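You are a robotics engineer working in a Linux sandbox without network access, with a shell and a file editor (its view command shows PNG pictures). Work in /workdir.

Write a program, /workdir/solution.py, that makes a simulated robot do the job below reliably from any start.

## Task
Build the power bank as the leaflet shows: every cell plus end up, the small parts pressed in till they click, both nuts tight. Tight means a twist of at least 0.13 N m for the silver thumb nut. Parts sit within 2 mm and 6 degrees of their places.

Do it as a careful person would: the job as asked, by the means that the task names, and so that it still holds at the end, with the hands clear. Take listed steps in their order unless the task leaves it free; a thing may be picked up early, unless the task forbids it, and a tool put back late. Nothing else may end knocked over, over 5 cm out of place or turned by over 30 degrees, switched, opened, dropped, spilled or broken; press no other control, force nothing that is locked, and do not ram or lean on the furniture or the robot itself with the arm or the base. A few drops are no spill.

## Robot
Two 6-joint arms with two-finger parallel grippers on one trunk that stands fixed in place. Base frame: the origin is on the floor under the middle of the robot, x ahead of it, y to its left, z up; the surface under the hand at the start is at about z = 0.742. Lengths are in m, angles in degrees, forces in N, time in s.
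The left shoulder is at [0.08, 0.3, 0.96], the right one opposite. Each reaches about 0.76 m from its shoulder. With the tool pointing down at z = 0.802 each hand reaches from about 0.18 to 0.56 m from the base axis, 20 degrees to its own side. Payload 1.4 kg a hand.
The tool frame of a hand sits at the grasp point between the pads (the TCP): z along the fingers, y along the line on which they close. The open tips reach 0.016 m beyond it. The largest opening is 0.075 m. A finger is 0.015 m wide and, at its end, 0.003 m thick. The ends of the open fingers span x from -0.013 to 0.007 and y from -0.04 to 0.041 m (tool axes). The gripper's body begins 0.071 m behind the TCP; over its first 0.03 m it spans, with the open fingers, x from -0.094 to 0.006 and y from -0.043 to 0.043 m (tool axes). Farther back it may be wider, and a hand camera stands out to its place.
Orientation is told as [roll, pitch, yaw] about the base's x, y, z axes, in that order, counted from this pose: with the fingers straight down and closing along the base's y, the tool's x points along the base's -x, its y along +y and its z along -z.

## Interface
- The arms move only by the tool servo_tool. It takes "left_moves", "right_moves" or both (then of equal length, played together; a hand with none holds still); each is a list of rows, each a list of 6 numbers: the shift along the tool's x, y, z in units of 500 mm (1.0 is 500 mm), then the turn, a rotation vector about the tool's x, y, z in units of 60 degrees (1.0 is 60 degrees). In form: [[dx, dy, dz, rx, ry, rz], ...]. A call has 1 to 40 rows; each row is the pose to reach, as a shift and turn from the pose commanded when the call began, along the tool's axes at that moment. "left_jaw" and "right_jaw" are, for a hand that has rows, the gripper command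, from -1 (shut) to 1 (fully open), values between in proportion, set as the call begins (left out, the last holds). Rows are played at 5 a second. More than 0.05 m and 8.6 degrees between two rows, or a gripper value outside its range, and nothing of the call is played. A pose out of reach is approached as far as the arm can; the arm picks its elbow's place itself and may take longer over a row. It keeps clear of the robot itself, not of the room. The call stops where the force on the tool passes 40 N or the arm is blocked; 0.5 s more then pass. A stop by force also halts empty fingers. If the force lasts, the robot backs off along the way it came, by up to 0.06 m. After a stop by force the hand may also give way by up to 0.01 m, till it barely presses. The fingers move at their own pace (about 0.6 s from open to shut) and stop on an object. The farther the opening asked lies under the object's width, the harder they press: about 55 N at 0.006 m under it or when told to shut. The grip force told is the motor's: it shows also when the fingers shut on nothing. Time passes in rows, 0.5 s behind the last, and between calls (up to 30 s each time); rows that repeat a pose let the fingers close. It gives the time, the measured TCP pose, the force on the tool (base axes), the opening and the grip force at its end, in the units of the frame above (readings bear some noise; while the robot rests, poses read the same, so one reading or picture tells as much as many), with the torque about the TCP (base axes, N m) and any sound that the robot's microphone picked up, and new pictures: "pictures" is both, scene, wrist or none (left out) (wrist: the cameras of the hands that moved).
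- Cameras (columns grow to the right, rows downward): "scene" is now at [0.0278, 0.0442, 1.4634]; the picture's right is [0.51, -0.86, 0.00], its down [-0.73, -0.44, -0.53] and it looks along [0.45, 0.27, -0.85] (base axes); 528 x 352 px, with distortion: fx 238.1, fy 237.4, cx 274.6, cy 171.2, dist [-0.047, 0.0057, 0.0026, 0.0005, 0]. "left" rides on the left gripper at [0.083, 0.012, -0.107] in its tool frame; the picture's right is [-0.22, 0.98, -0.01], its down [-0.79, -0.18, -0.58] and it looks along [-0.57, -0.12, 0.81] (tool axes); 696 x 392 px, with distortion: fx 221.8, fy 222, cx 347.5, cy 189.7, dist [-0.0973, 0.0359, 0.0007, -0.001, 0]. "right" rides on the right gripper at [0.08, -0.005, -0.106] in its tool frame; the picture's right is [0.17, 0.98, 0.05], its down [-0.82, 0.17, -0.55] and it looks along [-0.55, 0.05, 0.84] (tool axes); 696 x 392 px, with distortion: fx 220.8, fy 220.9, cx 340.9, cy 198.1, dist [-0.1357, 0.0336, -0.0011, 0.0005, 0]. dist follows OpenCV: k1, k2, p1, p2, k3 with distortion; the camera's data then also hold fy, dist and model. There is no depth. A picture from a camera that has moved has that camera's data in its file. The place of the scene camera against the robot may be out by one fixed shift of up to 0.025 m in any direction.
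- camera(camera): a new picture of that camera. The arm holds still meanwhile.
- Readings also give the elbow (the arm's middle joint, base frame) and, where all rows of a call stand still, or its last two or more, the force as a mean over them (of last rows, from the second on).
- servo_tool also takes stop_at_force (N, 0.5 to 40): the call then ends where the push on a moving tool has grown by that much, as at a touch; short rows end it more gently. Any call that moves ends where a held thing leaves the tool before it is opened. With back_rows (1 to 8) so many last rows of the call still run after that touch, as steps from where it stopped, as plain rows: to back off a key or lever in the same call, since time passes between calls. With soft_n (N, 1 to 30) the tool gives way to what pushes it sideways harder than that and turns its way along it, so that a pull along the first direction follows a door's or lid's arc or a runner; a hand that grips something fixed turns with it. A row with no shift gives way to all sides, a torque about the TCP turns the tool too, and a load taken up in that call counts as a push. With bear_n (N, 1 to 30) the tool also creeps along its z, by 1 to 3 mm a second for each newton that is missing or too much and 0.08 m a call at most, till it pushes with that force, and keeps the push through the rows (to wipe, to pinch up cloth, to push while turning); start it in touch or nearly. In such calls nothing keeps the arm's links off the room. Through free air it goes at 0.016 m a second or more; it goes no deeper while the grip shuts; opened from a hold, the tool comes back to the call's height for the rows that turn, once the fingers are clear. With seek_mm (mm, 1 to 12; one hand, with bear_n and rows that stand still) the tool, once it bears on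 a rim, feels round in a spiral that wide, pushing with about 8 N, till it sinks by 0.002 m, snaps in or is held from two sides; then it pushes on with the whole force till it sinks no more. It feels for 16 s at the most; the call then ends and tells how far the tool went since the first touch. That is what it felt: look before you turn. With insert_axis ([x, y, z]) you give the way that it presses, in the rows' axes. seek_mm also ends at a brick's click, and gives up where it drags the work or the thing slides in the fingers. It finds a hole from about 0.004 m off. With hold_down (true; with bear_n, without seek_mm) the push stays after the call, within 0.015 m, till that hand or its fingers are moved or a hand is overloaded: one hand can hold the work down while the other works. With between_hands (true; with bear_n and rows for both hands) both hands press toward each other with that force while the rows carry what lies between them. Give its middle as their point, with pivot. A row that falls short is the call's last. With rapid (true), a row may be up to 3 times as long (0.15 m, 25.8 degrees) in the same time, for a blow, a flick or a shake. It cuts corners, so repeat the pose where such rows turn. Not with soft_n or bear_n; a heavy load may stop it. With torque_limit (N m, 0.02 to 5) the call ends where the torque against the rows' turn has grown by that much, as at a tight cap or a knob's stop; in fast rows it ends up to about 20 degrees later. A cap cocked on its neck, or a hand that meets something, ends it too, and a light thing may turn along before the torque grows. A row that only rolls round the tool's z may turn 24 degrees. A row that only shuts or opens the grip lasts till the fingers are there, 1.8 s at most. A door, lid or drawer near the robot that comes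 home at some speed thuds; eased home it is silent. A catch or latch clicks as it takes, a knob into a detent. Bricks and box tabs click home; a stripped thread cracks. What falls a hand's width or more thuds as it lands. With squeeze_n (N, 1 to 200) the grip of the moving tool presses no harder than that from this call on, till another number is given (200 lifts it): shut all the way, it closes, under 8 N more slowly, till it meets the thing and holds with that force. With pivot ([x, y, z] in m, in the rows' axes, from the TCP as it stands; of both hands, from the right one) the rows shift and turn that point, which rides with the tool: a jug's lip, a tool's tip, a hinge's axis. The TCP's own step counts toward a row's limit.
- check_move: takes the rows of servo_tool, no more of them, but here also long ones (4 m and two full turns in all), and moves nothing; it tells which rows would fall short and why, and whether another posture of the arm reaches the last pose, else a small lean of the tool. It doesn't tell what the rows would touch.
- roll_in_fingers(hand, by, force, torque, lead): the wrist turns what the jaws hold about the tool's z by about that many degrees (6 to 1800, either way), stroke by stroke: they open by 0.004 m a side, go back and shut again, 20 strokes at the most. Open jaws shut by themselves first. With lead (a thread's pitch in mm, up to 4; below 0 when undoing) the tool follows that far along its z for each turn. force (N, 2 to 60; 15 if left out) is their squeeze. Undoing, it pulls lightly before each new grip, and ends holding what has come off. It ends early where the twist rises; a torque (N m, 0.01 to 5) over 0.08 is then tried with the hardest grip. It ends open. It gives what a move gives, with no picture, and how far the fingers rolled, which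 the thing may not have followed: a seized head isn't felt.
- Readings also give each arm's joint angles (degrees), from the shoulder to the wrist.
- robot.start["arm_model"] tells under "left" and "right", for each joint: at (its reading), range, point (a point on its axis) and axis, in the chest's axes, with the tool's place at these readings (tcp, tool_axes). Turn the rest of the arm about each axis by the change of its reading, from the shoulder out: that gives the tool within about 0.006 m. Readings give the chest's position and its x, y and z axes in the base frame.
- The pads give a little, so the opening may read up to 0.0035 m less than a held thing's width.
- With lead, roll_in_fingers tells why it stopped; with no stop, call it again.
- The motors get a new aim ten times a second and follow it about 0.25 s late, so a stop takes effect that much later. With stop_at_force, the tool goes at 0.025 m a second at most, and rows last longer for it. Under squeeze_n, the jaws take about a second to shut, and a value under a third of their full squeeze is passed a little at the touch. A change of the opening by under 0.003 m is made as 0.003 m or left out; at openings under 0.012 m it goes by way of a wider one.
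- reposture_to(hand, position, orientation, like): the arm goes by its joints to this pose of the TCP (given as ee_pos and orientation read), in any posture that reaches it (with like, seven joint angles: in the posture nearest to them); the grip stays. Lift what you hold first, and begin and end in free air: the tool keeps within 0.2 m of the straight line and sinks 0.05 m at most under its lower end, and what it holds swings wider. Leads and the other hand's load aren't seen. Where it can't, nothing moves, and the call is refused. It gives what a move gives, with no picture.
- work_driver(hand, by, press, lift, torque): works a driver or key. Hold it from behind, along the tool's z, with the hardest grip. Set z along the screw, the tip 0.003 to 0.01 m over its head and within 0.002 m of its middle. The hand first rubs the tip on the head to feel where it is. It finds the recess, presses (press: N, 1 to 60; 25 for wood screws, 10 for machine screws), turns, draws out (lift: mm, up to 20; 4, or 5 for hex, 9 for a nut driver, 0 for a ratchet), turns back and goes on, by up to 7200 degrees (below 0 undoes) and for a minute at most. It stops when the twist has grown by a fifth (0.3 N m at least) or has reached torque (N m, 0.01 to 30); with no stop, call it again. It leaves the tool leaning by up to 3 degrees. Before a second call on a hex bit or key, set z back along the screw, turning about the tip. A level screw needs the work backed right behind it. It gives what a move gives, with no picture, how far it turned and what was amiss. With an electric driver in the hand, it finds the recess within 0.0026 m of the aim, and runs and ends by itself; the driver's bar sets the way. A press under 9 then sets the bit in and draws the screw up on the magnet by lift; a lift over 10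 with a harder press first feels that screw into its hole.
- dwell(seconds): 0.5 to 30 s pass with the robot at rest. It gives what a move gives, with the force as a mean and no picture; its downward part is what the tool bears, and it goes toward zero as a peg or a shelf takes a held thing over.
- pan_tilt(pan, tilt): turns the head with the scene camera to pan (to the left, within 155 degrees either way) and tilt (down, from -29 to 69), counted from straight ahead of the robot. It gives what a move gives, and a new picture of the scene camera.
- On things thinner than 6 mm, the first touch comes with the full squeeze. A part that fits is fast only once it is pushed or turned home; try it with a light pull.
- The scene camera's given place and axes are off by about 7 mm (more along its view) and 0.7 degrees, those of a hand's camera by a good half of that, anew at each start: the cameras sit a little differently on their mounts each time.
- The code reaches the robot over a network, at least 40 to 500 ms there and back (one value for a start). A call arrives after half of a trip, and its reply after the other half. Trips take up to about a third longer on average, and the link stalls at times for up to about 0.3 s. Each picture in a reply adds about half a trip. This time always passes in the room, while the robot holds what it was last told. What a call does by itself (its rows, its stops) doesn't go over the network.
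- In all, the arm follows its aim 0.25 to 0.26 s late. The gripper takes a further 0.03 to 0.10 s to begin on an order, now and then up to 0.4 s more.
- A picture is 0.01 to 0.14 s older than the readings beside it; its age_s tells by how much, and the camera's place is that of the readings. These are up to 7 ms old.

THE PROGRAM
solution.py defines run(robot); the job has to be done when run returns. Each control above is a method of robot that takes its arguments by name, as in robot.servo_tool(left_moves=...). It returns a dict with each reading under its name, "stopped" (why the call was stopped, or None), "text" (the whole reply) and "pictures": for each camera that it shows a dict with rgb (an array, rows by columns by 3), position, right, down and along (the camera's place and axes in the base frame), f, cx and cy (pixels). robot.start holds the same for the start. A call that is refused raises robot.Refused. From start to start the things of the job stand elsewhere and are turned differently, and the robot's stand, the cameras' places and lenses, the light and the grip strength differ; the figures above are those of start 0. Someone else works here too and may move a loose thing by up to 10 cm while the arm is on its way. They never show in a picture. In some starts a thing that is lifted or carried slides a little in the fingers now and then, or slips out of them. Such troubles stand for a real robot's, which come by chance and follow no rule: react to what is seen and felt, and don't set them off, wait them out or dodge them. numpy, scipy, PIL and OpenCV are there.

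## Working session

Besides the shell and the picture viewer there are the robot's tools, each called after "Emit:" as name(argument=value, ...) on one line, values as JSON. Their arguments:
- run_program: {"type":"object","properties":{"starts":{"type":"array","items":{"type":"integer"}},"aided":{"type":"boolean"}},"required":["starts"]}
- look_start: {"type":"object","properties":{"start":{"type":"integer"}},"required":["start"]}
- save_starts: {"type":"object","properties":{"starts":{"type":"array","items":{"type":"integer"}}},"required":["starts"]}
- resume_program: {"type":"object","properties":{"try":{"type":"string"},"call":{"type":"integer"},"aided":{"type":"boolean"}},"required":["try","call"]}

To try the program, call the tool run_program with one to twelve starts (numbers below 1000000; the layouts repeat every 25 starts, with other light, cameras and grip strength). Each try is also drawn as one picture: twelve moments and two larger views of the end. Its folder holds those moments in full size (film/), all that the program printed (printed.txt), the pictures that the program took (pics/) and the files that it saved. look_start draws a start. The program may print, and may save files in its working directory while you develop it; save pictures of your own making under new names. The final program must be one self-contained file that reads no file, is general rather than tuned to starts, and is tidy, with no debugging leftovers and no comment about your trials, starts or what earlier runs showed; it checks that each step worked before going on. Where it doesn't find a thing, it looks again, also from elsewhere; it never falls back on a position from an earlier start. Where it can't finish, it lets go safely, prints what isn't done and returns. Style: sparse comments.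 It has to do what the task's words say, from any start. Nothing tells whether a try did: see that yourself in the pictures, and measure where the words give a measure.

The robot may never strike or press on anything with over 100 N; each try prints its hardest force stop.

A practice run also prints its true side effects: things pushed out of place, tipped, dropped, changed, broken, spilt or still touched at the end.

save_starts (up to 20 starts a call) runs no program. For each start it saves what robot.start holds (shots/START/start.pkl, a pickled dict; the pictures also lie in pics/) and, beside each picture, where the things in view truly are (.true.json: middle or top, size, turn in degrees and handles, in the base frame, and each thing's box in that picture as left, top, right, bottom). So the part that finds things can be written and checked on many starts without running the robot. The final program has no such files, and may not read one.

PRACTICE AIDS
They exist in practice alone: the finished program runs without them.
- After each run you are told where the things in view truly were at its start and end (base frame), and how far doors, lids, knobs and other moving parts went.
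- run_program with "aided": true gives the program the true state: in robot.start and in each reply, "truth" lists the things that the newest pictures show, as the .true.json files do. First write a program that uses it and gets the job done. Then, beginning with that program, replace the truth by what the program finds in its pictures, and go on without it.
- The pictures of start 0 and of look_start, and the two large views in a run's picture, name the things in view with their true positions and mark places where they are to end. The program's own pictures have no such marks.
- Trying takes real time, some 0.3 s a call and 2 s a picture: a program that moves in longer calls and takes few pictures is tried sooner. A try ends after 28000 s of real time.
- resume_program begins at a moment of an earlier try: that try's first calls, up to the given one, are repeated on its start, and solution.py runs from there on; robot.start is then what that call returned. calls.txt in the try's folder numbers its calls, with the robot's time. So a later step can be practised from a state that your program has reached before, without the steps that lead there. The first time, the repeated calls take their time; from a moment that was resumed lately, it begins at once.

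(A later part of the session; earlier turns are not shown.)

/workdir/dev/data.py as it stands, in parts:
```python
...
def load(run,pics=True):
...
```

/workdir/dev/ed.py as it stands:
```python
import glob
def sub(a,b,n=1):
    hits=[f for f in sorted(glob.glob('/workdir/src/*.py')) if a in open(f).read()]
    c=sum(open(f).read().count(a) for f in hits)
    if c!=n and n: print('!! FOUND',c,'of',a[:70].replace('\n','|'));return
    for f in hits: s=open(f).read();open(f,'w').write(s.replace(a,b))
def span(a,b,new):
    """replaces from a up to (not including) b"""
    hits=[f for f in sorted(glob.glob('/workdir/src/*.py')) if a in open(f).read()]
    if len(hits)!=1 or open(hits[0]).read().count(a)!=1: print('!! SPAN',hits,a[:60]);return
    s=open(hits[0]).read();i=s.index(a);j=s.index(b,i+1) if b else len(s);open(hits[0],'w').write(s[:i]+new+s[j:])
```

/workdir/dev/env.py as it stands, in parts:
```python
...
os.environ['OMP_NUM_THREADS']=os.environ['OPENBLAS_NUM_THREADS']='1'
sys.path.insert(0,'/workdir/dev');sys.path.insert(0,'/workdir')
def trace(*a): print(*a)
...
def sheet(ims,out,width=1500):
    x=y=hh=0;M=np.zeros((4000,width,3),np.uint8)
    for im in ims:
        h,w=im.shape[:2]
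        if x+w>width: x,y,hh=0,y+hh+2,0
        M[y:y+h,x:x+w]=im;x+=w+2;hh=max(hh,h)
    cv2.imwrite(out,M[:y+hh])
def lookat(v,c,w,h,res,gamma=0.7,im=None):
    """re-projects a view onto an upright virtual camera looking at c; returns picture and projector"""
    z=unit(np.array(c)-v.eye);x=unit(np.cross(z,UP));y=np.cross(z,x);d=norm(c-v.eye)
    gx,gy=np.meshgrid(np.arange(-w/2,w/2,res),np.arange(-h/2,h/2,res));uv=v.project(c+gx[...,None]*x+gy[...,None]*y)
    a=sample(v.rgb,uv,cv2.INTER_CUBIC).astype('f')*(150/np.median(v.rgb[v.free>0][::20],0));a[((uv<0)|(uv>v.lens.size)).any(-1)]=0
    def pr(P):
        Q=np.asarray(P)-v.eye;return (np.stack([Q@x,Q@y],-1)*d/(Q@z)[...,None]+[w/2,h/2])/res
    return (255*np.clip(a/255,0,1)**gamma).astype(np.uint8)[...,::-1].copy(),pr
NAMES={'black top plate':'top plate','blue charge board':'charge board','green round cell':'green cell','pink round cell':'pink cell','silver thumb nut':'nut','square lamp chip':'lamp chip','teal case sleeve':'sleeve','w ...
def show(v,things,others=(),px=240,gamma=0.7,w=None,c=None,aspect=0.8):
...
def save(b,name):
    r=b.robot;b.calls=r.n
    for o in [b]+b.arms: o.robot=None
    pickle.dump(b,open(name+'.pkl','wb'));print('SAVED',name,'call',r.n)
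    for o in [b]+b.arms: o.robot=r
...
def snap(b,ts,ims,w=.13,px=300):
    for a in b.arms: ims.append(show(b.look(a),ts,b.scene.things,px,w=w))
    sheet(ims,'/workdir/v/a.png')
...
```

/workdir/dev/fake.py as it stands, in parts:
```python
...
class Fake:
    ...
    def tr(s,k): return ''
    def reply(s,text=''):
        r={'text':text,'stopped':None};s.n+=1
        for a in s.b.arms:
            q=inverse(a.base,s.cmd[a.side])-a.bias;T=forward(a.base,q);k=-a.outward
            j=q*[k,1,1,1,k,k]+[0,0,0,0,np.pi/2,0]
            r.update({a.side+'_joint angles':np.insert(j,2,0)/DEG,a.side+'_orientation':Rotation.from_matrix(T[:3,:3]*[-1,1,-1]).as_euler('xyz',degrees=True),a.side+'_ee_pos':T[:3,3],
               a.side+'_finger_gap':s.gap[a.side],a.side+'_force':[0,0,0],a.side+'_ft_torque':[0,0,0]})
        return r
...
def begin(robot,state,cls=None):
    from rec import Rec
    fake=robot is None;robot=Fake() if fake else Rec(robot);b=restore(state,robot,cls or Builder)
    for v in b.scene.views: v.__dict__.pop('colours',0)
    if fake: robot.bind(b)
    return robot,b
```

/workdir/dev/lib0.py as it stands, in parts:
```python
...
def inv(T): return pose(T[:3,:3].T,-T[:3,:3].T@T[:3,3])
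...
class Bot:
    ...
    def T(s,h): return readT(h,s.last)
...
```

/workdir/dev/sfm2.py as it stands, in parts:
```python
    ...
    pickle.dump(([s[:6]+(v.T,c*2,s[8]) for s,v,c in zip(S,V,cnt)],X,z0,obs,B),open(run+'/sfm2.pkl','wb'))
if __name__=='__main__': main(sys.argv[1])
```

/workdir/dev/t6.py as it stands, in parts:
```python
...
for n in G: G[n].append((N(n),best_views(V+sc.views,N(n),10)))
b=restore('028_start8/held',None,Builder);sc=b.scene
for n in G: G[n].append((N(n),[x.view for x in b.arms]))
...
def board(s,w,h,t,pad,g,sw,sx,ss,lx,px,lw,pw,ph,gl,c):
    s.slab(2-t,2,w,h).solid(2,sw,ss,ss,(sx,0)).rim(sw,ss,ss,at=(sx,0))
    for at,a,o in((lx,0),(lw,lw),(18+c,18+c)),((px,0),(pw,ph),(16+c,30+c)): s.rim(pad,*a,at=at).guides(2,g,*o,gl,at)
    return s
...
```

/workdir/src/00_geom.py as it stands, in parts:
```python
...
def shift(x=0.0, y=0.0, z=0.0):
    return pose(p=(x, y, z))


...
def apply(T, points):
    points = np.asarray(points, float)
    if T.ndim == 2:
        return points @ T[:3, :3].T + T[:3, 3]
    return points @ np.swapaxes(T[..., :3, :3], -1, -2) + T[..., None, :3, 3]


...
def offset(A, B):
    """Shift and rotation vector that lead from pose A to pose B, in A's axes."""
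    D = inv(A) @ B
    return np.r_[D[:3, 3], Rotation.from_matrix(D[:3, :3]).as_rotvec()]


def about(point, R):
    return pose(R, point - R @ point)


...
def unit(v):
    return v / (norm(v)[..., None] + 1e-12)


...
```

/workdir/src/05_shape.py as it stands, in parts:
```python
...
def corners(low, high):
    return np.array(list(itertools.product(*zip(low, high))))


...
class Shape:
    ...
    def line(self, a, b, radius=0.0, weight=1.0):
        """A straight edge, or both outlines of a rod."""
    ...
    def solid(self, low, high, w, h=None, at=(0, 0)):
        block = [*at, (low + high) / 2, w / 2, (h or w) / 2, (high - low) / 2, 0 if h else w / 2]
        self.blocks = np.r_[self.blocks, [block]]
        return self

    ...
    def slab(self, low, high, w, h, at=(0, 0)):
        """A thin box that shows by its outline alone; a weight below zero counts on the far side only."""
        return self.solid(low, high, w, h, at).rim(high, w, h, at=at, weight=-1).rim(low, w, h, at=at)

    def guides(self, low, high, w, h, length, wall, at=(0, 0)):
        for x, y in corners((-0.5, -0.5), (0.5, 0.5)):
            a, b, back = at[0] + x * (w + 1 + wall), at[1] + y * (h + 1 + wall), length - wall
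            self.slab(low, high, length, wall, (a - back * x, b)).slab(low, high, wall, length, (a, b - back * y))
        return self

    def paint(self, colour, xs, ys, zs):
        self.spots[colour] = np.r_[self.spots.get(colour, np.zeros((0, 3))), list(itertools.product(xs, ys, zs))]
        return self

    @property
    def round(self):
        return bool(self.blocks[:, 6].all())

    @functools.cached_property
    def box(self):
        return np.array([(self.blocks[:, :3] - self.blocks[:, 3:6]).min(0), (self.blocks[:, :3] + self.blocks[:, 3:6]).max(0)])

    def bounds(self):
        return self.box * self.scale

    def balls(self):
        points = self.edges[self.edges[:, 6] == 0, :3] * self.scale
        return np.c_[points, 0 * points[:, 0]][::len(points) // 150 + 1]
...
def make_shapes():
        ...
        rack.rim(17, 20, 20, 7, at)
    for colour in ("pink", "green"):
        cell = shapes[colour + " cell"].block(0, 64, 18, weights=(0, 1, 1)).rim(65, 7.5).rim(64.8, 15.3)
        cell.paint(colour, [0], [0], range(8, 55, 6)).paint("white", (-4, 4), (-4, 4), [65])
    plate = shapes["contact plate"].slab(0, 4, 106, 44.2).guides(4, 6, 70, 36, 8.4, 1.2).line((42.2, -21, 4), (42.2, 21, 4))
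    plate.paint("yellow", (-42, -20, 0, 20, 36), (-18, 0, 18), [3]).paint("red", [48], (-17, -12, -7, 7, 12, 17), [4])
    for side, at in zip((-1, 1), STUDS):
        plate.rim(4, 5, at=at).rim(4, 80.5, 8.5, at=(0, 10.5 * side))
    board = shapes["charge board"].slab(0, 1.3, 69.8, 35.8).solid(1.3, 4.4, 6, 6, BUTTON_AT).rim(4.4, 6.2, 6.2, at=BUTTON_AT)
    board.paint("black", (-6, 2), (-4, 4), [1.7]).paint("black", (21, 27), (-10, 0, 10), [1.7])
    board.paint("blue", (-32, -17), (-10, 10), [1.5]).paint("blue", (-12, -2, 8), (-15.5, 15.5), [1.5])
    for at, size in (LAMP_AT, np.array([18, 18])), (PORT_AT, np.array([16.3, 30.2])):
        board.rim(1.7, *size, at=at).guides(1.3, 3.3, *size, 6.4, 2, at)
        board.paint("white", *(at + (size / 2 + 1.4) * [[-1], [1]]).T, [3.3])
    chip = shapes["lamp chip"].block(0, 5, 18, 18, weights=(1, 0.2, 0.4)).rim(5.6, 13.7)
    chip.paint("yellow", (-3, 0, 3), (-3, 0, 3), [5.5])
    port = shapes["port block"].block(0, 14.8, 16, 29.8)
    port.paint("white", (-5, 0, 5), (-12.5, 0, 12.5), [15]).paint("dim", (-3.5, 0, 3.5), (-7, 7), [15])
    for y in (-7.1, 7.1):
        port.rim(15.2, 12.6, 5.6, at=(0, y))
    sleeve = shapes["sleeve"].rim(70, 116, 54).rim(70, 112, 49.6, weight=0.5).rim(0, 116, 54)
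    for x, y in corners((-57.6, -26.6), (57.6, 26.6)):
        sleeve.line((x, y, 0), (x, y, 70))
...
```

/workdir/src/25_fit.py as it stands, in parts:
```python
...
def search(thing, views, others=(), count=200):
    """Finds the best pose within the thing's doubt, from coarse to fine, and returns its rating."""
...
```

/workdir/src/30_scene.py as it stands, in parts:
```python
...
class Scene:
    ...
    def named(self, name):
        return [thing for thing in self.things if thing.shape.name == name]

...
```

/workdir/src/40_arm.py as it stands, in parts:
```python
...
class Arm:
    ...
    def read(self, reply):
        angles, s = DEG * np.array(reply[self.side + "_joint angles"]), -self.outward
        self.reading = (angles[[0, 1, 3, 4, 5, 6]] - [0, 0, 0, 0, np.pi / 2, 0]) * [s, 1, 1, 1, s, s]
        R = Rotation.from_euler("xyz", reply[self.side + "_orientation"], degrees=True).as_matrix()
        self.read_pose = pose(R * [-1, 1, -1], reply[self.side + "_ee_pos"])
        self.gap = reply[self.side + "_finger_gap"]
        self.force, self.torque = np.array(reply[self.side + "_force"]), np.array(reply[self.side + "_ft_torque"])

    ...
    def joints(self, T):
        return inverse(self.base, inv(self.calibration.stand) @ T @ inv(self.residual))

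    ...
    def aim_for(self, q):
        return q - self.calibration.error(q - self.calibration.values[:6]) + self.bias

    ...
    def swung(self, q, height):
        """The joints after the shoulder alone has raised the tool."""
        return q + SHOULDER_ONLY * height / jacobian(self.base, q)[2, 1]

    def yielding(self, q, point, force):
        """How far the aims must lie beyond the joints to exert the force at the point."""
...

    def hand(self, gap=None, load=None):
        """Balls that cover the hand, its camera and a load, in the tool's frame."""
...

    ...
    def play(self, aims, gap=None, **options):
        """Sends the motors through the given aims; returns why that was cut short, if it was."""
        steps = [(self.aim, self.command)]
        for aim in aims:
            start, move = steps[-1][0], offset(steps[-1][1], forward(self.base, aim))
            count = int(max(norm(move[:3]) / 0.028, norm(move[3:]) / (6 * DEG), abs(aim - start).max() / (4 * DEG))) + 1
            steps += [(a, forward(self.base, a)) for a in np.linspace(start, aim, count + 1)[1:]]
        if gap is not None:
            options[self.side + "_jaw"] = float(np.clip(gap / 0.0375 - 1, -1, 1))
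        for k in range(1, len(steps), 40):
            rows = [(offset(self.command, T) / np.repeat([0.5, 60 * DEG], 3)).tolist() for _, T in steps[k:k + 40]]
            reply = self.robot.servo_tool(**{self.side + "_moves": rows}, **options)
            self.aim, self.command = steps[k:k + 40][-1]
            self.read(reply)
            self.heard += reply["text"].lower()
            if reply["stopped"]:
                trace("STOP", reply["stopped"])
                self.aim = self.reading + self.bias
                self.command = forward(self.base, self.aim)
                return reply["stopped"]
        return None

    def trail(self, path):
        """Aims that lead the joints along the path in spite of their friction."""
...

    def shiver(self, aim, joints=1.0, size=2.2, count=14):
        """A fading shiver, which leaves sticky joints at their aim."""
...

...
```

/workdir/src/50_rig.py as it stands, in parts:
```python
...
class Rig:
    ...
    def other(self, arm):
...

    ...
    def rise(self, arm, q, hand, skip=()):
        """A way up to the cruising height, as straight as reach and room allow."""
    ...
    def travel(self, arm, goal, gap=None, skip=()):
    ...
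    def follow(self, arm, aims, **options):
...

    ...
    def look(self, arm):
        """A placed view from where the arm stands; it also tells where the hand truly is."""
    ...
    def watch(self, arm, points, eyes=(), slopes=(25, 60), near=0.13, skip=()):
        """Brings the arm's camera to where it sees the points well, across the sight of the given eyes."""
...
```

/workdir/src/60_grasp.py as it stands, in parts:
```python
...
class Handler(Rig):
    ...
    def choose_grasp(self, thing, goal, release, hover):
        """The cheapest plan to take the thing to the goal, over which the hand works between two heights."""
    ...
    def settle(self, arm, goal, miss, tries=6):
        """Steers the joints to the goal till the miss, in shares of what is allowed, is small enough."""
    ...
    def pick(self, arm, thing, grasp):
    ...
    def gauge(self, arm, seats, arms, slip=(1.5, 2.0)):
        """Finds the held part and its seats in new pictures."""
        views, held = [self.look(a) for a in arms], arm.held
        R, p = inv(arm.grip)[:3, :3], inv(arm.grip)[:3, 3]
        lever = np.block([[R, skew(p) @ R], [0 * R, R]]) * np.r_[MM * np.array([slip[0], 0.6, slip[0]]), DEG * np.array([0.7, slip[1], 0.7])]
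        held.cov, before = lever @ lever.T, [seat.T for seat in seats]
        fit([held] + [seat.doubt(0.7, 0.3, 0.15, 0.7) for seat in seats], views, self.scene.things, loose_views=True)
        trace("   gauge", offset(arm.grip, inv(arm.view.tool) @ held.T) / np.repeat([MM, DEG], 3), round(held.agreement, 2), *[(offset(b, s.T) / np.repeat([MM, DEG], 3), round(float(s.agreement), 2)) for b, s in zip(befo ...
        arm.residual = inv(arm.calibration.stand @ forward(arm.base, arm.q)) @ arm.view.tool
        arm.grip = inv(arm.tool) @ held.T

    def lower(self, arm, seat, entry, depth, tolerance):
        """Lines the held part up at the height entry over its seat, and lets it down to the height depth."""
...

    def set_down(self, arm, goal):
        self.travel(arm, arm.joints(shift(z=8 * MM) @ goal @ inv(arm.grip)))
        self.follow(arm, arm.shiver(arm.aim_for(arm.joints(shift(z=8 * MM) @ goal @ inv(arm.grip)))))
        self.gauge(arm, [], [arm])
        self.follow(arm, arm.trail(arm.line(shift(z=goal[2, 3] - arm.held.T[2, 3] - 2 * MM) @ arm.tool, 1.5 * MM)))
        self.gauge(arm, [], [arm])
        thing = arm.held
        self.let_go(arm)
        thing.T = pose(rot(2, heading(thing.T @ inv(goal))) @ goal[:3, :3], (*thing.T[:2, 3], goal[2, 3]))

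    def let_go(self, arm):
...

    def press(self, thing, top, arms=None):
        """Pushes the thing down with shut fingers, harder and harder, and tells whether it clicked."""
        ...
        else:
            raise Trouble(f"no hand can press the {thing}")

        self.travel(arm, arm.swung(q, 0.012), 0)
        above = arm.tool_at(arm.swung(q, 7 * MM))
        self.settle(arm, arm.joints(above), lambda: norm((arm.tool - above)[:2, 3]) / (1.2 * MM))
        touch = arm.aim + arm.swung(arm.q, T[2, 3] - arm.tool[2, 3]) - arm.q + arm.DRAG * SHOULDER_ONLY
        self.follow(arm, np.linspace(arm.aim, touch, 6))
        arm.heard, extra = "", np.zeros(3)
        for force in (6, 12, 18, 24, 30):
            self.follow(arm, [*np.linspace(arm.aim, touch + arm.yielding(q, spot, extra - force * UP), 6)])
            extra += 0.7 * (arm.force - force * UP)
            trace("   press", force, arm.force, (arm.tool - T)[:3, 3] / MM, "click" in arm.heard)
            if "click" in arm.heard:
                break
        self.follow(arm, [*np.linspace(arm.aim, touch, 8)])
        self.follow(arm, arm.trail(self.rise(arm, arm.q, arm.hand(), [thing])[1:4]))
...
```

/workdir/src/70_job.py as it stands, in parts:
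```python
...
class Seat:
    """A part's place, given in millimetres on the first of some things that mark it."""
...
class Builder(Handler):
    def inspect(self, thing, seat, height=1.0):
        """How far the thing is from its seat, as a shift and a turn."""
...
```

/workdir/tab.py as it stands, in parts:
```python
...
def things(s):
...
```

```bash
cd /workdir && python - <<'E'
import pickle,numpy as np
np.set_printoptions(precision=2,suppress=True,linewidth=200)
R=pickle.load(open('runs/029_start8/R.pkl','rb'))
for k in('down','direct','shiver'):
    v=np.array(R[k]);print(k)
    for r in v[:9]: print(r[[1,3,4,5]],r[7:12],r[18:21],r[22:27])
E
```

```text
down
[0.54 0.   0.   0.  ] [-0.19  0.03  0.07 -0.01 -0.  ] [-0.19 -0.05  1.26] [ 0.99 -0.35 -0.02 -0.04 -0.13]
[0.54 0.   0.   0.  ] [ 0.27 -0.14  0.42  0.07 -0.02] [-1.23 -0.81 -1.43] [ 0.52  0.06 -0.43  0.01  0.06]
[0.54 0.   0.   0.  ] [ 0.19  0.02  0.19 -0.02 -0.01] [-1.1  -0.41 -1.59] [ 0.73 -0.37 -0.13 -0.08 -0.09]
[0.54 0.   0.   0.  ] [-0.39  0.01 -0.05 -0.01 -0.  ] [0.63 0.27 2.85] [ 0.89  0.01 -0.07 -0.03 -0.08]
[0.54 0.   0.   0.  ] [-0.06 -0.03 -0.01 -0.   -0.  ] [0.27 0.12 0.61] [ 0.97 -0.36  0.05  0.04 -0.16]
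[0.54 0.   0.   0.  ] [-0.04 -0.09  0.01  0.02  0.02] [0.43 0.25 0.72] [ 1.07 -0.49  0.1   0.05  0.14]
[0.54 0.   0.   0.  ] [-0.43  0.16  0.03 -0.03 -0.01] [-0.31 -0.08  2.47] [ 1.05  0.13 -0.21  0.04  0.01]
[0.54 0.   0.   0.  ] [-0.05 -0.02 -0.01 -0.01 -0.02] [0.21 0.04 0.45] [ 0.96 -0.24 -0.1   0.04 -0.01]
direct
[ 0.   -0.12  0.19  0.14] [ 0.02 -0.2   0.04  0.05 -0.01] [0.77 0.2  0.8 ] [-0.03  0.09 -0.09 -0.07 -0.02]
[ 0.   -0.3  -0.17  0.02] [-0.01  0.01 -0.01 -0.14 -0.04] [-0.08  0.23  0.06] [-0.05  0.14  0.    0.1  -0.02]
[-0.   -0.12 -0.2   0.07] [-0.01  0.06 -0.14  0.06  0.1 ] [ 0.35 -0.08 -0.15] [-0.12  0.18  0.05 -0.04 -0.03]
[-0.   -0.12  0.11  0.02] [ 0.03 -0.03  0.12  0.14  0.09] [-0.35 -0.32 -0.14] [-0.09  0.11 -0.05 -0.15 -0.12]
[-0.    0.09 -0.07  0.12] [-0.01 -0.    0.25 -0.12  0.1 ] [-1.13 -0.    0.02] [-0.08  0.14 -0.27  0.11 -0.11]
[ 0.    0.18 -0.22  0.23] [-0.03  0.09 -0.11  0.07  0.12] [ 0.04 -0.06 -0.18] [-0.13  0.24 -0.07 -0.02 -0.1 ]
[ 0.    0.22 -0.06 -0.59] [ 0.   -0.33  0.56 -0.02  0.14] [-0.83 -0.08  1.35] [ 0.01  0.34 -0.32  0.04 -0.18]
[ 0.    0.15  0.2  -0.03] [ 0.01  0.   -0.06  0.03 -0.01] [ 0.34 -0.19 -0.04] [-0.06  0.32  0.06 -0.1   0.02]
[ 0.   -0.06  0.42 -0.07] [ 0.01  0.2  -0.2   0.24 -0.12] [ 0.18 -0.73 -1.01] [-0.11  0.21  0.15 -0.14  0.15]
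shiver
[-0.   -0.04 -0.09  0.1 ] [ 0.01  0.02  0.19 -0.18 -0.07] [-1.    0.12 -0.2 ] [-0.11 -0.01 -0.13  0.13  0.02]
[ 0.   -0.09 -0.39 -0.26] [ 0.02 -0.07 -0.    0.25 -0.05] [ 0.62 -0.58  0.23] [-0.01 -0.11 -0.01 -0.03  0.09]
[-0.    0.33 -0.26 -0.12] [-0.02  0.01  0.02 -0.12 -0.12] [-0.14  0.27  0.15] [ 0.01 -0.13  0.02  0.06  0.15]
[ 0.   -0.12 -0.32  0.15] [ 0.   -0.1   0.08  0.02 -0.  ] [ 0.21 -0.13  0.4 ] [-0.13  0.19 -0.22  0.07  0.2 ]
[-0.   -0.26 -0.09  0.28] [-0.02  0.    0.08 -0.09  0.16] [-0.47  0.14  0.15] [-0.05  0.13 -0.3   0.05  0.03]
[ 0.    0.12 -0.04  0.11] [ 0.02  0.07 -0.    0.08 -0.04] [-0.24 -0.35 -0.47] [-0.09  0.09 -0.33 -0.01  0.1 ]
[-0.    0.61 -0.02 -0.4 ] [ 0.01 -0.01 -0.14  0.07  0.01] [ 0.62  0.15 -0.01] [-0.09  0.09 -0.16 -0.04  0.07]
[ 0.    0.27  0.2  -0.03] [-0.02  0.19 -0.15 -0.08  0.19] [-0.37  0.09 -0.69] [-0.1  -0.13  0.05  0.06 -0.14]
[-0.   -0.29  0.24  0.32] [ 0.02 -0.05  0.1   0.08 -0.18] [-0.01 -0.34  0.09] [-0.16 -0.   -0.1  -0.08  0.06]
```

```bash
cd /workdir && python - <<'E'
import sys; sys.path.insert(0,'/workdir/dev')
from ed import *
sub('''    def set_down(self''','''    def nestle(self, arm, seat, entry, size, way, inward=1):
        """Dips one corner of the held part into its seat, slides it home and levels the part."""
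        held, half = arm.held, np.array([*size, np.inf]) * arm.held.shape.scale / 2
        way = np.array([*way, 0]) * (0.7 if held.shape.round else 1)
        corner, slope = np.r_[(way * half)[:2], 0], way * np.clip(1.1 * MM / half, 3 * DEG if inward > 0 else 0, 9 * DEG)
        tilted = shift(*-1.4 * MM * inward * way) @ about(corner, cv2.Rodrigues(np.cross(UP, slope))[0])

        def place():
            return apply(inv(seat.at()) @ held.T, corner) - corner

        def tell(name): self.look(arm); trace("   ", name, place() / MM, offset(seat.at(), held.T)[3:] / DEG, arm.force @ seat.at()[:3, :3])  # dev
        self.settle(arm, arm.swung(arm.joints(seat.at(entry) @ tilted @ inv(arm.grip)), 3 * MM),
                    lambda: abs(inv(seat.at() @ tilted) @ held.T)[:2, 3].max() / (1.5 * MM))
        tell("above")
        down = arm.swung(arm.q, entry - 4 * MM - place()[2]) - arm.q
        self.follow(arm, np.linspace(arm.aim, arm.aim + down + arm.DRAG * SHOULDER_ONLY, 8))
        tell("down")
        point, push = apply(seat.at(), corner), inward * seat.at()[:3, :3] @ unit(way)
        aims = np.linspace(arm.aim, arm.aim + arm.yielding(arm.q, point, 3 * push - UP), 12)
        self.follow(arm, [*aims, aims[-1]])
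        tell("slid")
        level = seat.at(place()[2]) @ inv(arm.grip)
        extra = arm.yielding(arm.q, point, 1.5 * push - 3 * UP)
        self.follow(arm, [aim + extra for aim in arm.trail(arm.line(level, 2 * MM))])
        tell("level")
        self.follow(arm, arm.shiver(arm.aim_for(arm.joints(seat.at() @ inv(arm.grip))) + arm.yielding(arm.q, point, -5 * UP), WRIST_ONLY))
        tell("rest")

    def set_down(self''')
sub('''        held.cov, before = lever @ lever.T, [seat.T for seat in seats]
''','''        held.cov, before = lever @ lever.T, [seat.T for seat in seats]
        search(held, views, self.scene.things)
''')
E
cat > solution.py <<'E'
import sys; sys.path.insert(0,'/workdir/dev')
from fake import *
import env
np.set_printoptions(precision=1)
def run(robot):
    env.trace=lambda *a:str(a[0]).strip() in('miss','gauge') or print(*a)
    robot,b=begin(robot,'028_start8/held');sc=b.scene;H=sc.holder;ims=[];N=lambda n:sc.named(n)[0];a=b.arms[1]
    P,B,K=N('top plate'),N('charge board'),N('contact plate');seat=Seat([K],(0,0),4);U=np.repeat([MM,DEG],3)
    for i,way in enumerate(((1,1),(-1,1),(-1,-1),(1,-1))):
        if i: b.follow(a,a.trail(a.line(shift(z=.008)@a.tool)))
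        b.gauge(a,[K],b.arms);b.nestle(a,seat,2*MM,(70,36),way);b.gauge(a,[K],b.arms)
        print(way,offset(seat.at(),B.T)/U,robot.tr('board'),robot.tr('contact'));snap(b,[B,K],ims,px=300,w=.1)
    b.follow(a,np.linspace(a.aim,a.aim_for(a.q),4));b.let_go(a);b.inspect(B,seat,2);print(robot.tr('board'),'click' in a.heard);snap(b,[B,K],ims,px=300,w=.1);save(b,'board')
if __name__=='__main__': os.chdir('/tmp');run(None)
E
python solution.py 2>&1 | cut -c1-150 | tail -9; rm v/a.png
```

```text
    above [-2.2  1.8  4.7] [ 3.7  3.4 -0. ] [0. 0. 0.]
    down [ 1.5 -0.1 -7.5] [2.9 1.8 0. ] [0. 0. 0.]
    slid [ 15.5 -13.6 -12.8] [ 0.1 -1.5 -0.3] [0. 0. 0.]
    level [ 10.   -8.3 -26.1] [-2.6 -2.6  0. ] [0. 0. 0.]
    rest [  2.   -1.6 -14.2] [-0.7 -0.9  0.2] [0. 0. 0.]
(1, -1) [  2.   -1.7 -15.   -0.7  -0.9   0.2]  
  inspect charge board [0. 0. 1. 0. 0. 0.] 0.0 0.0 [ 1.3 -0.5 74.9]
 True
SAVED board call 504
```

Emit:
resume_program(try="028_start8", call=446, aided=true)

```text
start 8: the program ran to its end; ended at 920 s after 62 calls; force stops 0; side effects: none; picture: runs/030_start8/film.png
truly, at the start (base frame, m): pink round cell middle [0.51, 0.075, 0.782], turned -61.0 degrees; pink round cell middle [0.47, 0.046, 0.782], turned 116.0 degrees; pink round cell middle [0.481, 0.116, 0.782], turned -127.0 degrees; pink round cell middle [0.43, 0.017, 0.782], turned 120.0 degrees; green round cell middle [0.551, 0.105, 0.782], turned 103.0 degrees; green round cell middle [0.4, 0.057, 0.782], turned 96.0 degrees; green round cell middle [0.661, 0.178, 0.777], turned -135.0 degrees; green round cell middle [0.441, 0.086, 0.782], turned -55.0 degrees; teal case sleeve middle [0.647, 0.036, 0.78], turned -39.0 degrees; yellow contact plate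 middle [0.448, -0.35, 0.758], turned 30.0 degrees; black top plate middle [0.598, -0.185, 0.759], turned -141.0 degrees; blue charge board middle [0.4, -0.287, 0.758], turned -132.0 degrees; white port block middle [0.27, -0.231, 0.752], turned 150.0 degrees; square lamp chip middle [0.331, -0.384, 0.758], turned 53.0 degrees; silver thumb nut middle [0.374, 0.0, 0.751], turned 23.0 degrees; silver thumb nut middle [0.391, -0.139, 0.751], turned 63.0 degrees
truly, at the end (base frame, m): pink round cell middle [0.495, -0.136, 0.789], turned 153.0 degrees; pink round cell middle [0.47, -0.169, 0.789], turned -142.0 degrees; pink round cell middle [0.509, -0.119, 0.789], turned 108.0 degrees; green round cell middle [0.466, -0.139, 0.789], turned 1.0 degrees; green round cell middle [0.493, -0.106, 0.789], turned 91.0 degrees; green round cell middle [0.453, -0.156, 0.789], turned 152.0 degrees; green round cell middle [0.479, -0.123, 0.789], turned -75.0 degrees; teal case sleeve middle [0.647, 0.036, 0.78], turned -39.0 degrees; yellow contact plate middle [0.48, -0.138, 0.824], turned -128.0 degrees; black top plate middle [0.598, -0.185, 0.759], turned -141.0 degrees; blue charge board middle [0.48, -0.137, 0.83], turned -128.0 degrees; white port block middle [0.27, -0.231, 0.752], turned 150.0 degrees; silver thumb nut middle [0.374, 0.0, 0.751], turned 23.0 degrees; silver thumb nut middle [0.391, -0.139, 0.751], turned 63.0 degrees; white lamp dome middle [0.388, -0.095, 0.754], turned -4.0 degrees; red push button middle [0.499, -0.238, 0.752], turned -12.0 degrees
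/workdir/src/60_grasp.py:197: RuntimeWarning: invalid value encountered in multiply
  corner, slope = np.r_[(way * half)[:2], 0], way * np.clip(1.1 * MM / half, 3 * DEG if inward > 0 else 0, 9 * DEG)
    above [-1.  -0.8  3.7] [-3.4  3.2  0.2] [0.1 1.  0.2]
    down [-1.4 -0.4  1.8] [-3.5  3.   0.2] [ 1.5 -1.2  1.1]
    slid [1.  1.1 1.6] [-3.1  2.3  0.2] [-2.5 -0.9  3.9]
    level [1.1 1.4 3.1] [-0.2 -0.  -0.1] [ 0.9 -1.4  4.5]
    rest [0.7 0.2 2.6] [-0.4  0.2 -0.1] [ 0.4 -0.8  6.3]
(1, 1) [-0.1 -0.4  2.8 -1.  -0.3  0.1] [481 -137 830 z826-833 T1 y-129] [481 -138 825 z821-828 T1 y-129]
    above [ 0.5 -1.7  6.3] [-3.4 -2.8  0.4] [ 6.4 -3.3 -1.8]
    down [ 1.8 -2.4  1.1] [-3.7 -3.2  0.4] [-5.7  2.6  3.3]
    slid [-1.5  1.1  0.6] [-3.1 -2.8  0.4] [ 6.1 -3.1  2.5]
    level [-1.2  1.6  3.1] [-0.2  0.1 -0.2] [-4.3  2.2  5.5]
    rest [-0.2  0.2  2.8] [-0.2  0.   0.1] [0.1 0.7 5.8]
(-1, 1) [ 0.5 -0.2  3.  -0.9 -1.1 -0.3] [481 -137 830 z826-833 T1 y-129] [481 -137 825 z821-828 T1 y-129]
    above [1.7 2.2 4.8] [ 3.7 -2.7  0. ] [-3.5  2.3  1.2]
    down [1.9 2.1 2.3] [ 3.5 -3.1  0. ] [ 5.1 -2.5  2.5]
    slid [-0.9  0.1  2.3] [ 2.9 -2.4  0.1] [ 4.3 -0.5  1.8]
    level [-0.9 -0.3  3.9] [0.4 0.4 0.4] [-0.2  0.6  2.8]
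    rest [0.7 0.  3.3] [ 0.4 -0.   0.1] [-2.3  0.4  4.2]
(-1, -1) [ 0.2 -0.3  3.2 -0.4 -0.6 -0.1] [480 -137 830 z826-834 T3 y-128] [480 -137 825 z821-829 T2 y-128]
    above [-1.4  1.9  5.8] [3.6 3.5 0. ] [ 1.5 -0.9 -0.9]
    down [-0.3  0.8  2.2] [ 3.4  2.9 -0. ] [ 6.1 -3.2  1. ]
    slid [ 0.2 -0.3  2.3] [ 3.   2.7 -0.2] [-2.8  2.5  6.4]
    level [ 0.4 -0.4  3.6] [-0.   0.2  0.1] [ 5.6 -2.4  3.6]
    rest [-0.4 -0.   3. ] [-0.   0.3  0.1] [ 0.7 -0.5  4.7]
(1, -1) [-0.2 -0.4  3.  -0.8 -1.  -0.2] [480 -137 830 z826-834 T3 y-128] [480 -137 825 z821-829 T2 y-128]
  inspect charge board [-0.4 -0.3  2.3 -0.7  0.6 -0.4] 0.32 0.55 [ 1.3 -0.7 76. ]
[480 -137 830 z827-833 T0 y-128] False
SAVED board call 508
```

View /workdir/v/a.png

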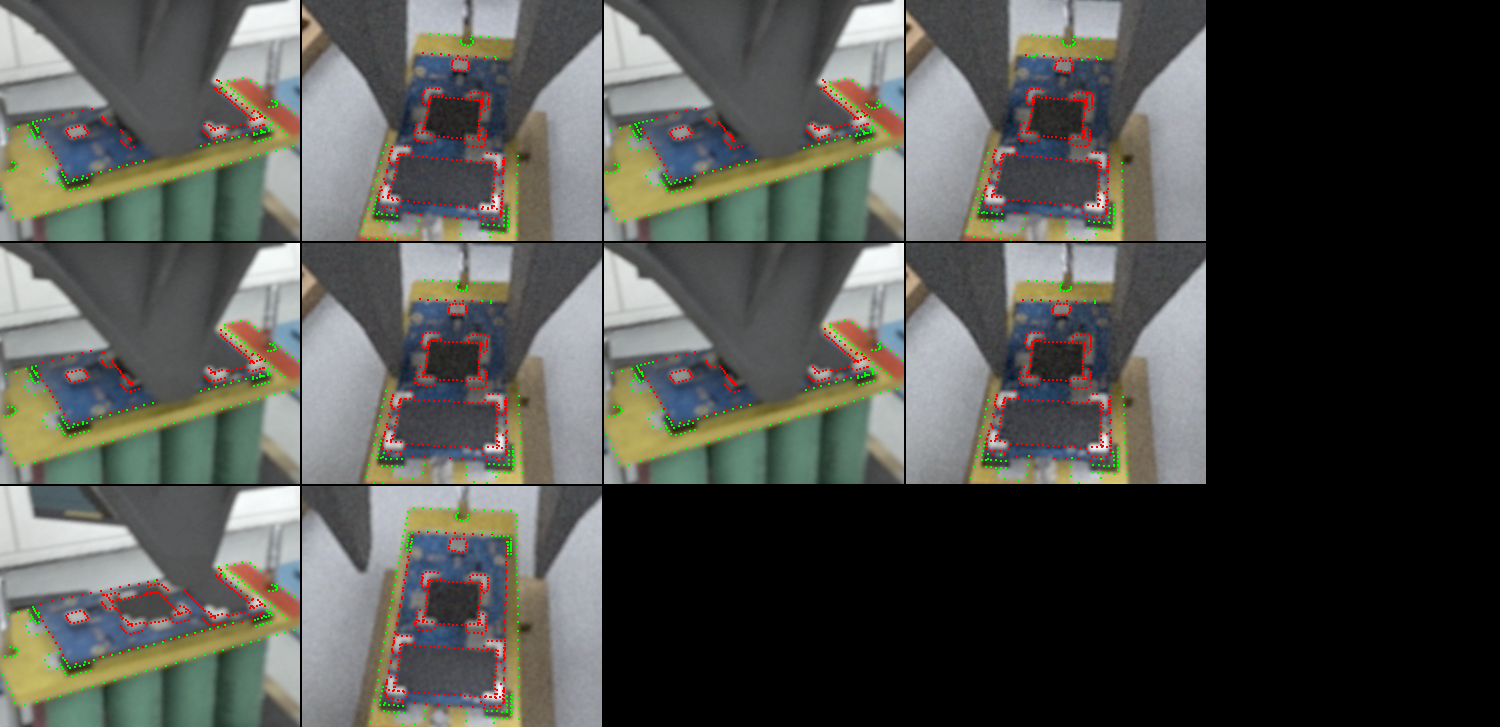

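```bash
cd /workdir && cat > solution.py <<'E'
import sys; sys.path.insert(0,'/workdir/dev')
from fake import *
import env
np.set_printoptions(precision=1)
def run(robot):
    env.trace=lambda *a:str(a[0]).strip() in('miss','gauge') or print(*a)
    robot,b=begin(robot,'030_start8/board');sc=b.scene;H=sc.holder;ims=[];N=lambda n:sc.named(n)[0];a=b.arms[1]
    P,B,K=N('top plate'),N('charge board'),N('contact plate');seat=Seat([K],(0,0),4);U=np.repeat([MM,DEG],3)
    ims+=[lookat(b.look(x),B.middle,.1,.06,.1/740)[0] for x in b.arms]
    b.press(B,np.array([0,0,1.7])*MM);b.inspect(B,seat,2);print(robot.tr('board'),robot.tr('contact'))
    ims+=[lookat(b.look(x),B.middle,.1,.06,.1/740)[0] for x in b.arms];sheet(ims,'/workdir/v/a.png');save(b,'board')
if __name__=='__main__': os.chdir('/tmp');run(None)
E
rm v/a.png
```

```text
(no output)
```

Emit:
resume_program(try="030_start8", call=508, aided=true)

```text
start 8: the program ran to its end; ended at 952 s after 14 calls; force stops 0; side effects: none; picture: runs/031_start8/film.png
truly, at the start (base frame, m): pink round cell middle [0.51, 0.075, 0.782], turned -61.0 degrees; pink round cell middle [0.47, 0.046, 0.782], turned 116.0 degrees; pink round cell middle [0.481, 0.116, 0.782], turned -127.0 degrees; pink round cell middle [0.43, 0.017, 0.782], turned 120.0 degrees; green round cell middle [0.551, 0.105, 0.782], turned 103.0 degrees; green round cell middle [0.4, 0.057, 0.782], turned 96.0 degrees; green round cell middle [0.661, 0.178, 0.777], turned -135.0 degrees; green round cell middle [0.441, 0.086, 0.782], turned -55.0 degrees; teal case sleeve middle [0.647, 0.036, 0.78], turned -39.0 degrees; yellow contact plate middle [0.448, -0.35, 0.758], turned 30.0 degrees; black top plate middle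 [0.598, -0.185, 0.759], turned -141.0 degrees; blue charge board middle [0.4, -0.287, 0.758], turned -132.0 degrees; white port block middle [0.27, -0.231, 0.752], turned 150.0 degrees; square lamp chip middle [0.331, -0.384, 0.758], turned 53.0 degrees; silver thumb nut middle [0.374, 0.0, 0.751], turned 23.0 degrees; silver thumb nut middle [0.391, -0.139, 0.751], turned 63.0 degrees
truly, at the end (base frame, m): pink round cell middle [0.495, -0.136, 0.789], turned 153.0 degrees; pink round cell middle [0.509, -0.119, 0.789], turned 108.0 degrees; green round cell middle [0.466, -0.139, 0.789], turned 1.0 degrees; green round cell middle [0.492, -0.106, 0.789], turned 91.0 degrees; green round cell middle [0.453, -0.156, 0.789], turned 151.0 degrees; green round cell middle [0.479, -0.123, 0.789], turned -75.0 degrees; teal case sleeve middle [0.647, 0.036, 0.78], turned -39.0 degrees; yellow contact plate middle [0.48, -0.137, 0.824], turned -128.0 degrees; black top plate middle [0.598, -0.185, 0.759], turned -141.0 degrees; blue charge board middle [0.48, -0.137, 0.829], turned -128.0 degrees; white port block middle [0.27, -0.231, 0.752], turned 150.0 degrees; square lamp chip middle [0.331, -0.384, 0.758], turned 53.0 degrees; silver thumb nut middle [0.374, 0.0, 0.751], turned 23.0 degrees; silver thumb nut middle [0.391, -0.139, 0.751], turned 63.0 degrees; white lamp dome middle [0.388, -0.095, 0.754], turned -4.0 degrees; red push button middle [0.499, -0.238, 0.752], turned -12.0 degrees
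   press 6 [-0.2 -1.2  7.8] [-1.1  0.6 -1.1] False
   press 12 [ 0.1  0.1 13.5] [-0.6 -0.3 -2.2] False
   press 18 [-0.1  0.3 16.9] [-0.9 -1.2 -4.6] False
   press 24 [-2.2 -0.9 23.5] [-2.6 -0.4 -6.5] False
   press 30 [-1.4 -0.7 29. ] [ -6.1  -1.7 -12.1] False
  inspect charge board [-0.2 -0.3  2.2 -1.  -1.4 -0. ] 0.36 0.54 [ 1.6 -0.1 75.5]
[480 -137 829 z826-832 T0 y-128] [480 -137 824 z821-827 T0 y-128]
SAVED board call 522
```

View /workdir/v/a.png

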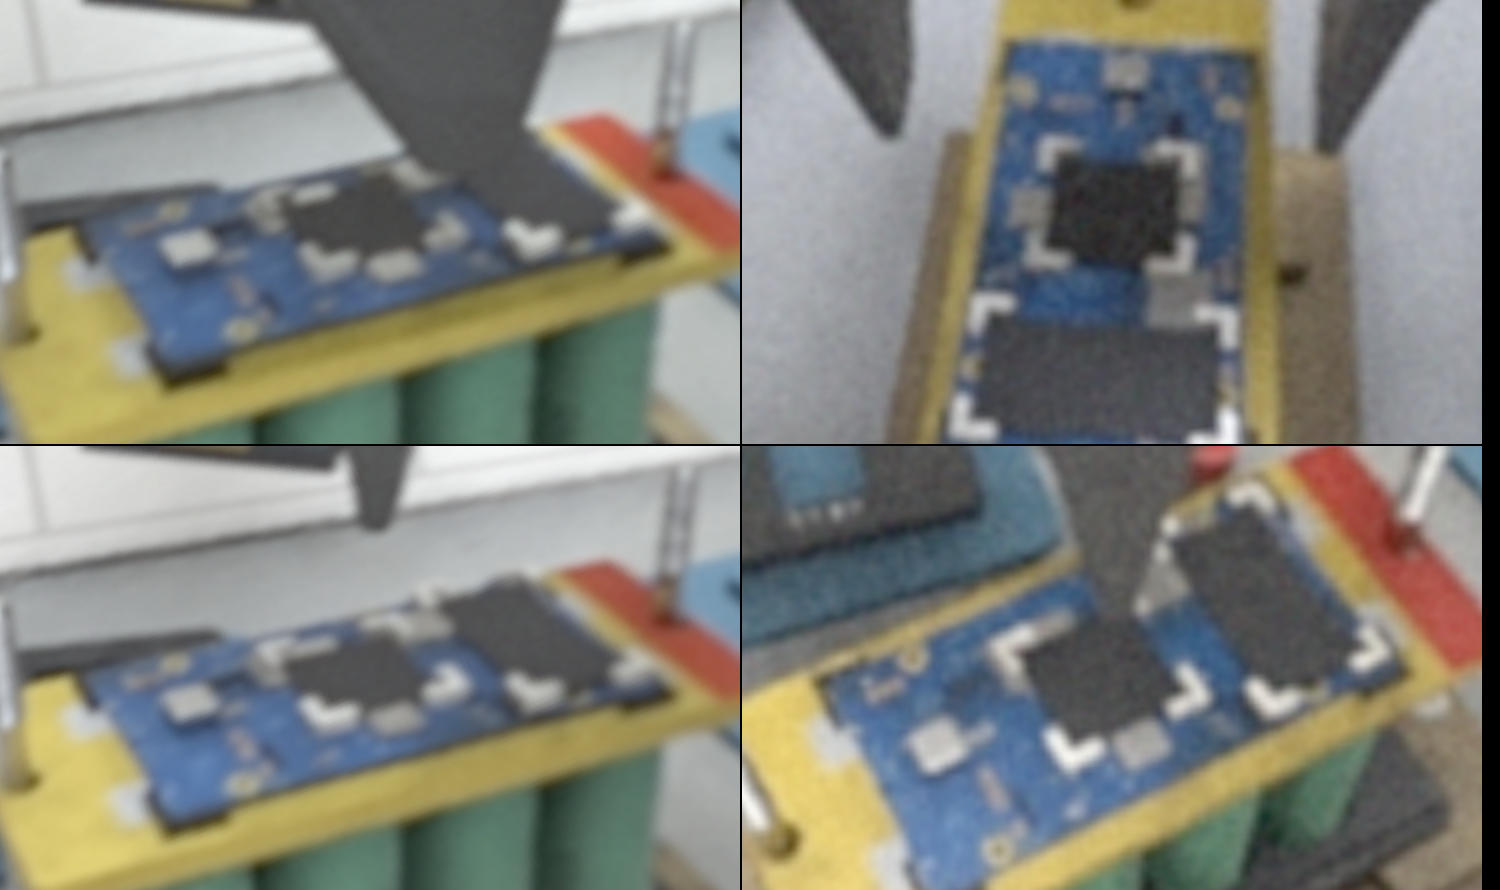

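```bash
cd /workdir && python - <<'E'
import json,glob,collections,re
C=collections.Counter()
for f in glob.glob('runs/0*/log.jsonl'):
    for l in open(f):
        d=json.loads(l)
        for x in d.get('text','').split('\n'):
            if not x.startswith(('left_','right_','chest','head','time','right joints','left joints')): C[re.sub(r'[-\d.]+','#',x)[:150]]+=1
for k,v in C.most_common(20): print(v,k)
import tab
for n in('blue charge board','yellow contact plate','square lamp chip','white port block','black top plate','silver thumb nut','teal case sleeve'):
    print(n,sorted({(round(t['size'][0]*1000),round(t['size'][2]*1000)) for s in range(25) for t in tab.things(s) if t['name']==n}))
E
```

```text
1087 taken
11 right hand out of reach, approached as far as the arm can: row # (row #: joint # at its end (# is at the shoulder); short by # m and # degrees)
6 right hand out of reach, approached as far as the arm can: row # (row #: the arm would meet the robot's body; short by # m and # degrees)
4 right hand out of reach, approached as far as the arm can: row # (row #: the arm would meet the other arm; short by # m and # degrees)
3 the right tool went since the first touch: [#, #, #]
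2 the left forearm leant on something, up to # N
2 right hand out of reach, approached as far as the arm can: row # (row #: the arm is stretched; short by # m and # degrees)
1 the right forearm leant on something, up to # N
1 stops so far: #
1 stopped in row # (right hand): the arm was blocked (forearm on something outside); the commanded pose is now the measured one
1 heard: snap
blue charge board [(66, 6), (67, 6), (69, 6), (70, 6), (71, 6), (72, 6), (73, 6), (74, 6)]
yellow contact plate [(99, 6), (100, 6), (101, 6), (102, 6), (104, 6), (105, 6), (106, 6), (108, 6), (109, 6), (110, 6), (111, 6), (113, 6)]
square lamp chip [(17, 6), (18, 6), (19, 6)]
white port block [(15, 14), (15, 15), (16, 15), (16, 16), (17, 16)]
black top plate [(109, 6), (110, 6), (111, 6), (112, 6), (114, 6), (115, 6), (116, 6), (118, 6), (119, 6), (121, 6), (122, 6), (123, 6)]
silver thumb nut [(19, 12), (19, 13), (20, 13), (21, 13), (21, 14)]
teal case sleeve [(109, 66), (110, 66), (111, 67), (112, 67), (114, 68), (114, 69), (115, 70), (116, 70), (118, 71), (119, 72), (121, 73), (122, 73), (123, 74)]
```

```bash
cd /workdir && python - <<'E'
import json,glob,collections,re
for f in sorted(glob.glob('runs/0*/log.jsonl')):
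    for l in open(f):
        d=json.loads(l)
        for x in d.get('text','').split('\n'):
            if 'heard' in x: print(f,d['n'],x,d['right_force'],[k for k in d if not k.startswith(('left_','right_'))])
            if 'leant' in x or ('out of reach' in x and '027' not in f): print(f,d['n'],x[-90:])
E
```

```text
runs/010_start4/log.jsonl 4 the left forearm leant on something, up to 4 N
runs/010_start4/log.jsonl 24 the left forearm leant on something, up to 4 N
runs/027_start8/log.jsonl 705 the right forearm leant on something, up to 19 N
runs/031_start8/log.jsonl 516 heard: snap [-0.1, 0.3, 16.9] ['stopped', 'text', 'time', "right joints allow a turn about the tool's z of", 'chest position', 'chest axes', 'head pan, tilt', 'heard', 'truth', 'call', 'n', 'kw', 'pics', 'tag']
```

```bash
cd /workdir && python - <<'E'
import sys; sys.path.insert(0,'/workdir/dev')
from ed import *
span('''    board = shapes["charge board"]''','''    chip = shapes''','''    board = shapes["charge board"].slab(1.3, 2.6, 69.8, 35.8).solid(0, 1.3, 60, 28)
    board.solid(2.6, 5.7, 6, 6, BUTTON_AT).rim(5.7, 6.2, 6.2, at=BUTTON_AT)
    board.paint("black", (-6, 2), (-4, 4), [3]).paint("black", (21, 27), (-10, 0, 10), [3])
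    board.paint("blue", (-32, -17), (-10, 10), [2.8]).paint("blue", (-12, -2, 8), (-15.5, 15.5), [2.8])
    for at, size in (LAMP_AT, np.array([18, 18])), (PORT_AT, np.array([16.3, 30.2])):
        board.rim(3, *size, at=at).guides(2.6, 4.6, *size, 6.4, 2, at)
        board.paint("white", *(at + (size / 2 + 1.4) * [[-1], [1]]).T, [4.6])
''')
sub('''self.heard += reply["text"].lower()''','''self.heard += str(reply.get("heard") or "")''')
span('''        held, half = arm.held, np.array([*size''','''        tilted = ''','''        held, half = arm.held, np.array([*size, 1]) * arm.held.shape.scale / 2
        way = np.array([*way, 0]) * (0.7 if held.shape.round else 1)
        corner, slope = way * half, way * np.clip(1.1 * MM / half, 3 * DEG if inward > 0 else 0, 9 * DEG)
''')
span('''        arm.heard, extra = "", np.zeros(3)''',None,'''        clicked = self.push(arm, spot)
        self.follow(arm, arm.trail(self.rise(arm, arm.q, arm.hand(), [thing])[1:4]))
        return clicked

    def push(self, arm, spot, **options):
        """Pushes down at the spot, harder and harder, and tells whether something clicked."""
        q, arm.heard, extra = arm.q, "", np.zeros(3)
        for force in (8, 15, 21, 27, 33):
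            self.follow(arm, np.linspace(arm.aim, arm.aim_for(q) + arm.yielding(q, spot, extra - force * UP), 6), **options)
            extra += [0.3, 0.3, 0.7] * np.clip(arm.force - force * UP, -4, 4)
            trace("   press", force, arm.force, arm.heard)
            if arm.clicked:
                break
        self.follow(arm, np.linspace(arm.aim, arm.aim_for(q), 8))
        return arm.clicked
''')
sub('''    @property
    def q(self):''','''    @property
    def clicked(self):
        return "snap" in self.heard or "click" in self.heard

    @property
    def q(self):''')
s=open('/workdir/dev/fake.py').read().replace("r={'text':text,","r={'text':text,'heard':text,");open('/workdir/dev/fake.py','w').write(s)
E
cat > solution.py <<'E'
import sys; sys.path.insert(0,'/workdir/dev')
from fake import *
import env
np.set_printoptions(precision=1)
def run(robot):
    env.trace=lambda *a:str(a[0]).strip() in('miss','gauge') or print(*a)
    robot,b=begin(robot,'031_start8/board');sc=b.scene;H=sc.holder;ims=[];N=lambda n:sc.named(n)[0]
    P,B,K=N('top plate'),N('charge board'),N('contact plate');U=np.repeat([MM,DEG],3);B.T=B.T@shift(z=-.0013)
    PINCHES['lamp chip']=[(0,0,t,18,2,5,0) for t in(0,90)]
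    for t,seat,size in((N('lamp chip'),Seat([B],LAMP_AT,3),(18,18)),(N('port block'),Seat([B],PORT_AT,3),(16,30))):
        _,_,a,g,goal=b.choose_grasp(t,seat.at(),0,.01);seat.T=seat.T@inv(seat.at())@goal;b.pick(a,t,g);print(robot.tr(t.shape.name));b.travel(a,a.joints(seat.at(.012)@inv(a.grip)))
        b.watch(b.other(a),apply(B.T,corners(*B.shape.bounds())),[b.look(a).eye],skip=[t,B])
        for i,way in enumerate(((1,1),(-1,1),(-1,-1),(1,-1))):
            if i: b.follow(a,a.trail(a.line(shift(z=.008)@a.tool)))
            b.gauge(a,[B],b.arms);b.nestle(a,seat,1.6*MM,size,way);b.gauge(a,[B],b.arms)
            print(way,offset(seat.at(),t.T)/U,robot.tr(t.shape.name))
            if b.push(a,t.middle,gap=0,squeeze_n=50): break
        snap(b,[t,B],ims,px=370,w=.07);b.let_go(a);b.inspect(t,seat,2);print(robot.tr(t.shape.name));snap(b,[t,B],ims,px=370,w=.07);save(b,t.shape.name[:4])
if __name__=='__main__': os.chdir('/tmp');run(None)
E
python solution.py 2>&1 | cut -c1-150 | tail -3; rm v/a.png
```

```text
  inspect port block [0. 0. 1. 0. 0. 0.] 0.0 0.0 [25.5  0.  78.6]

SAVED port call 586
```

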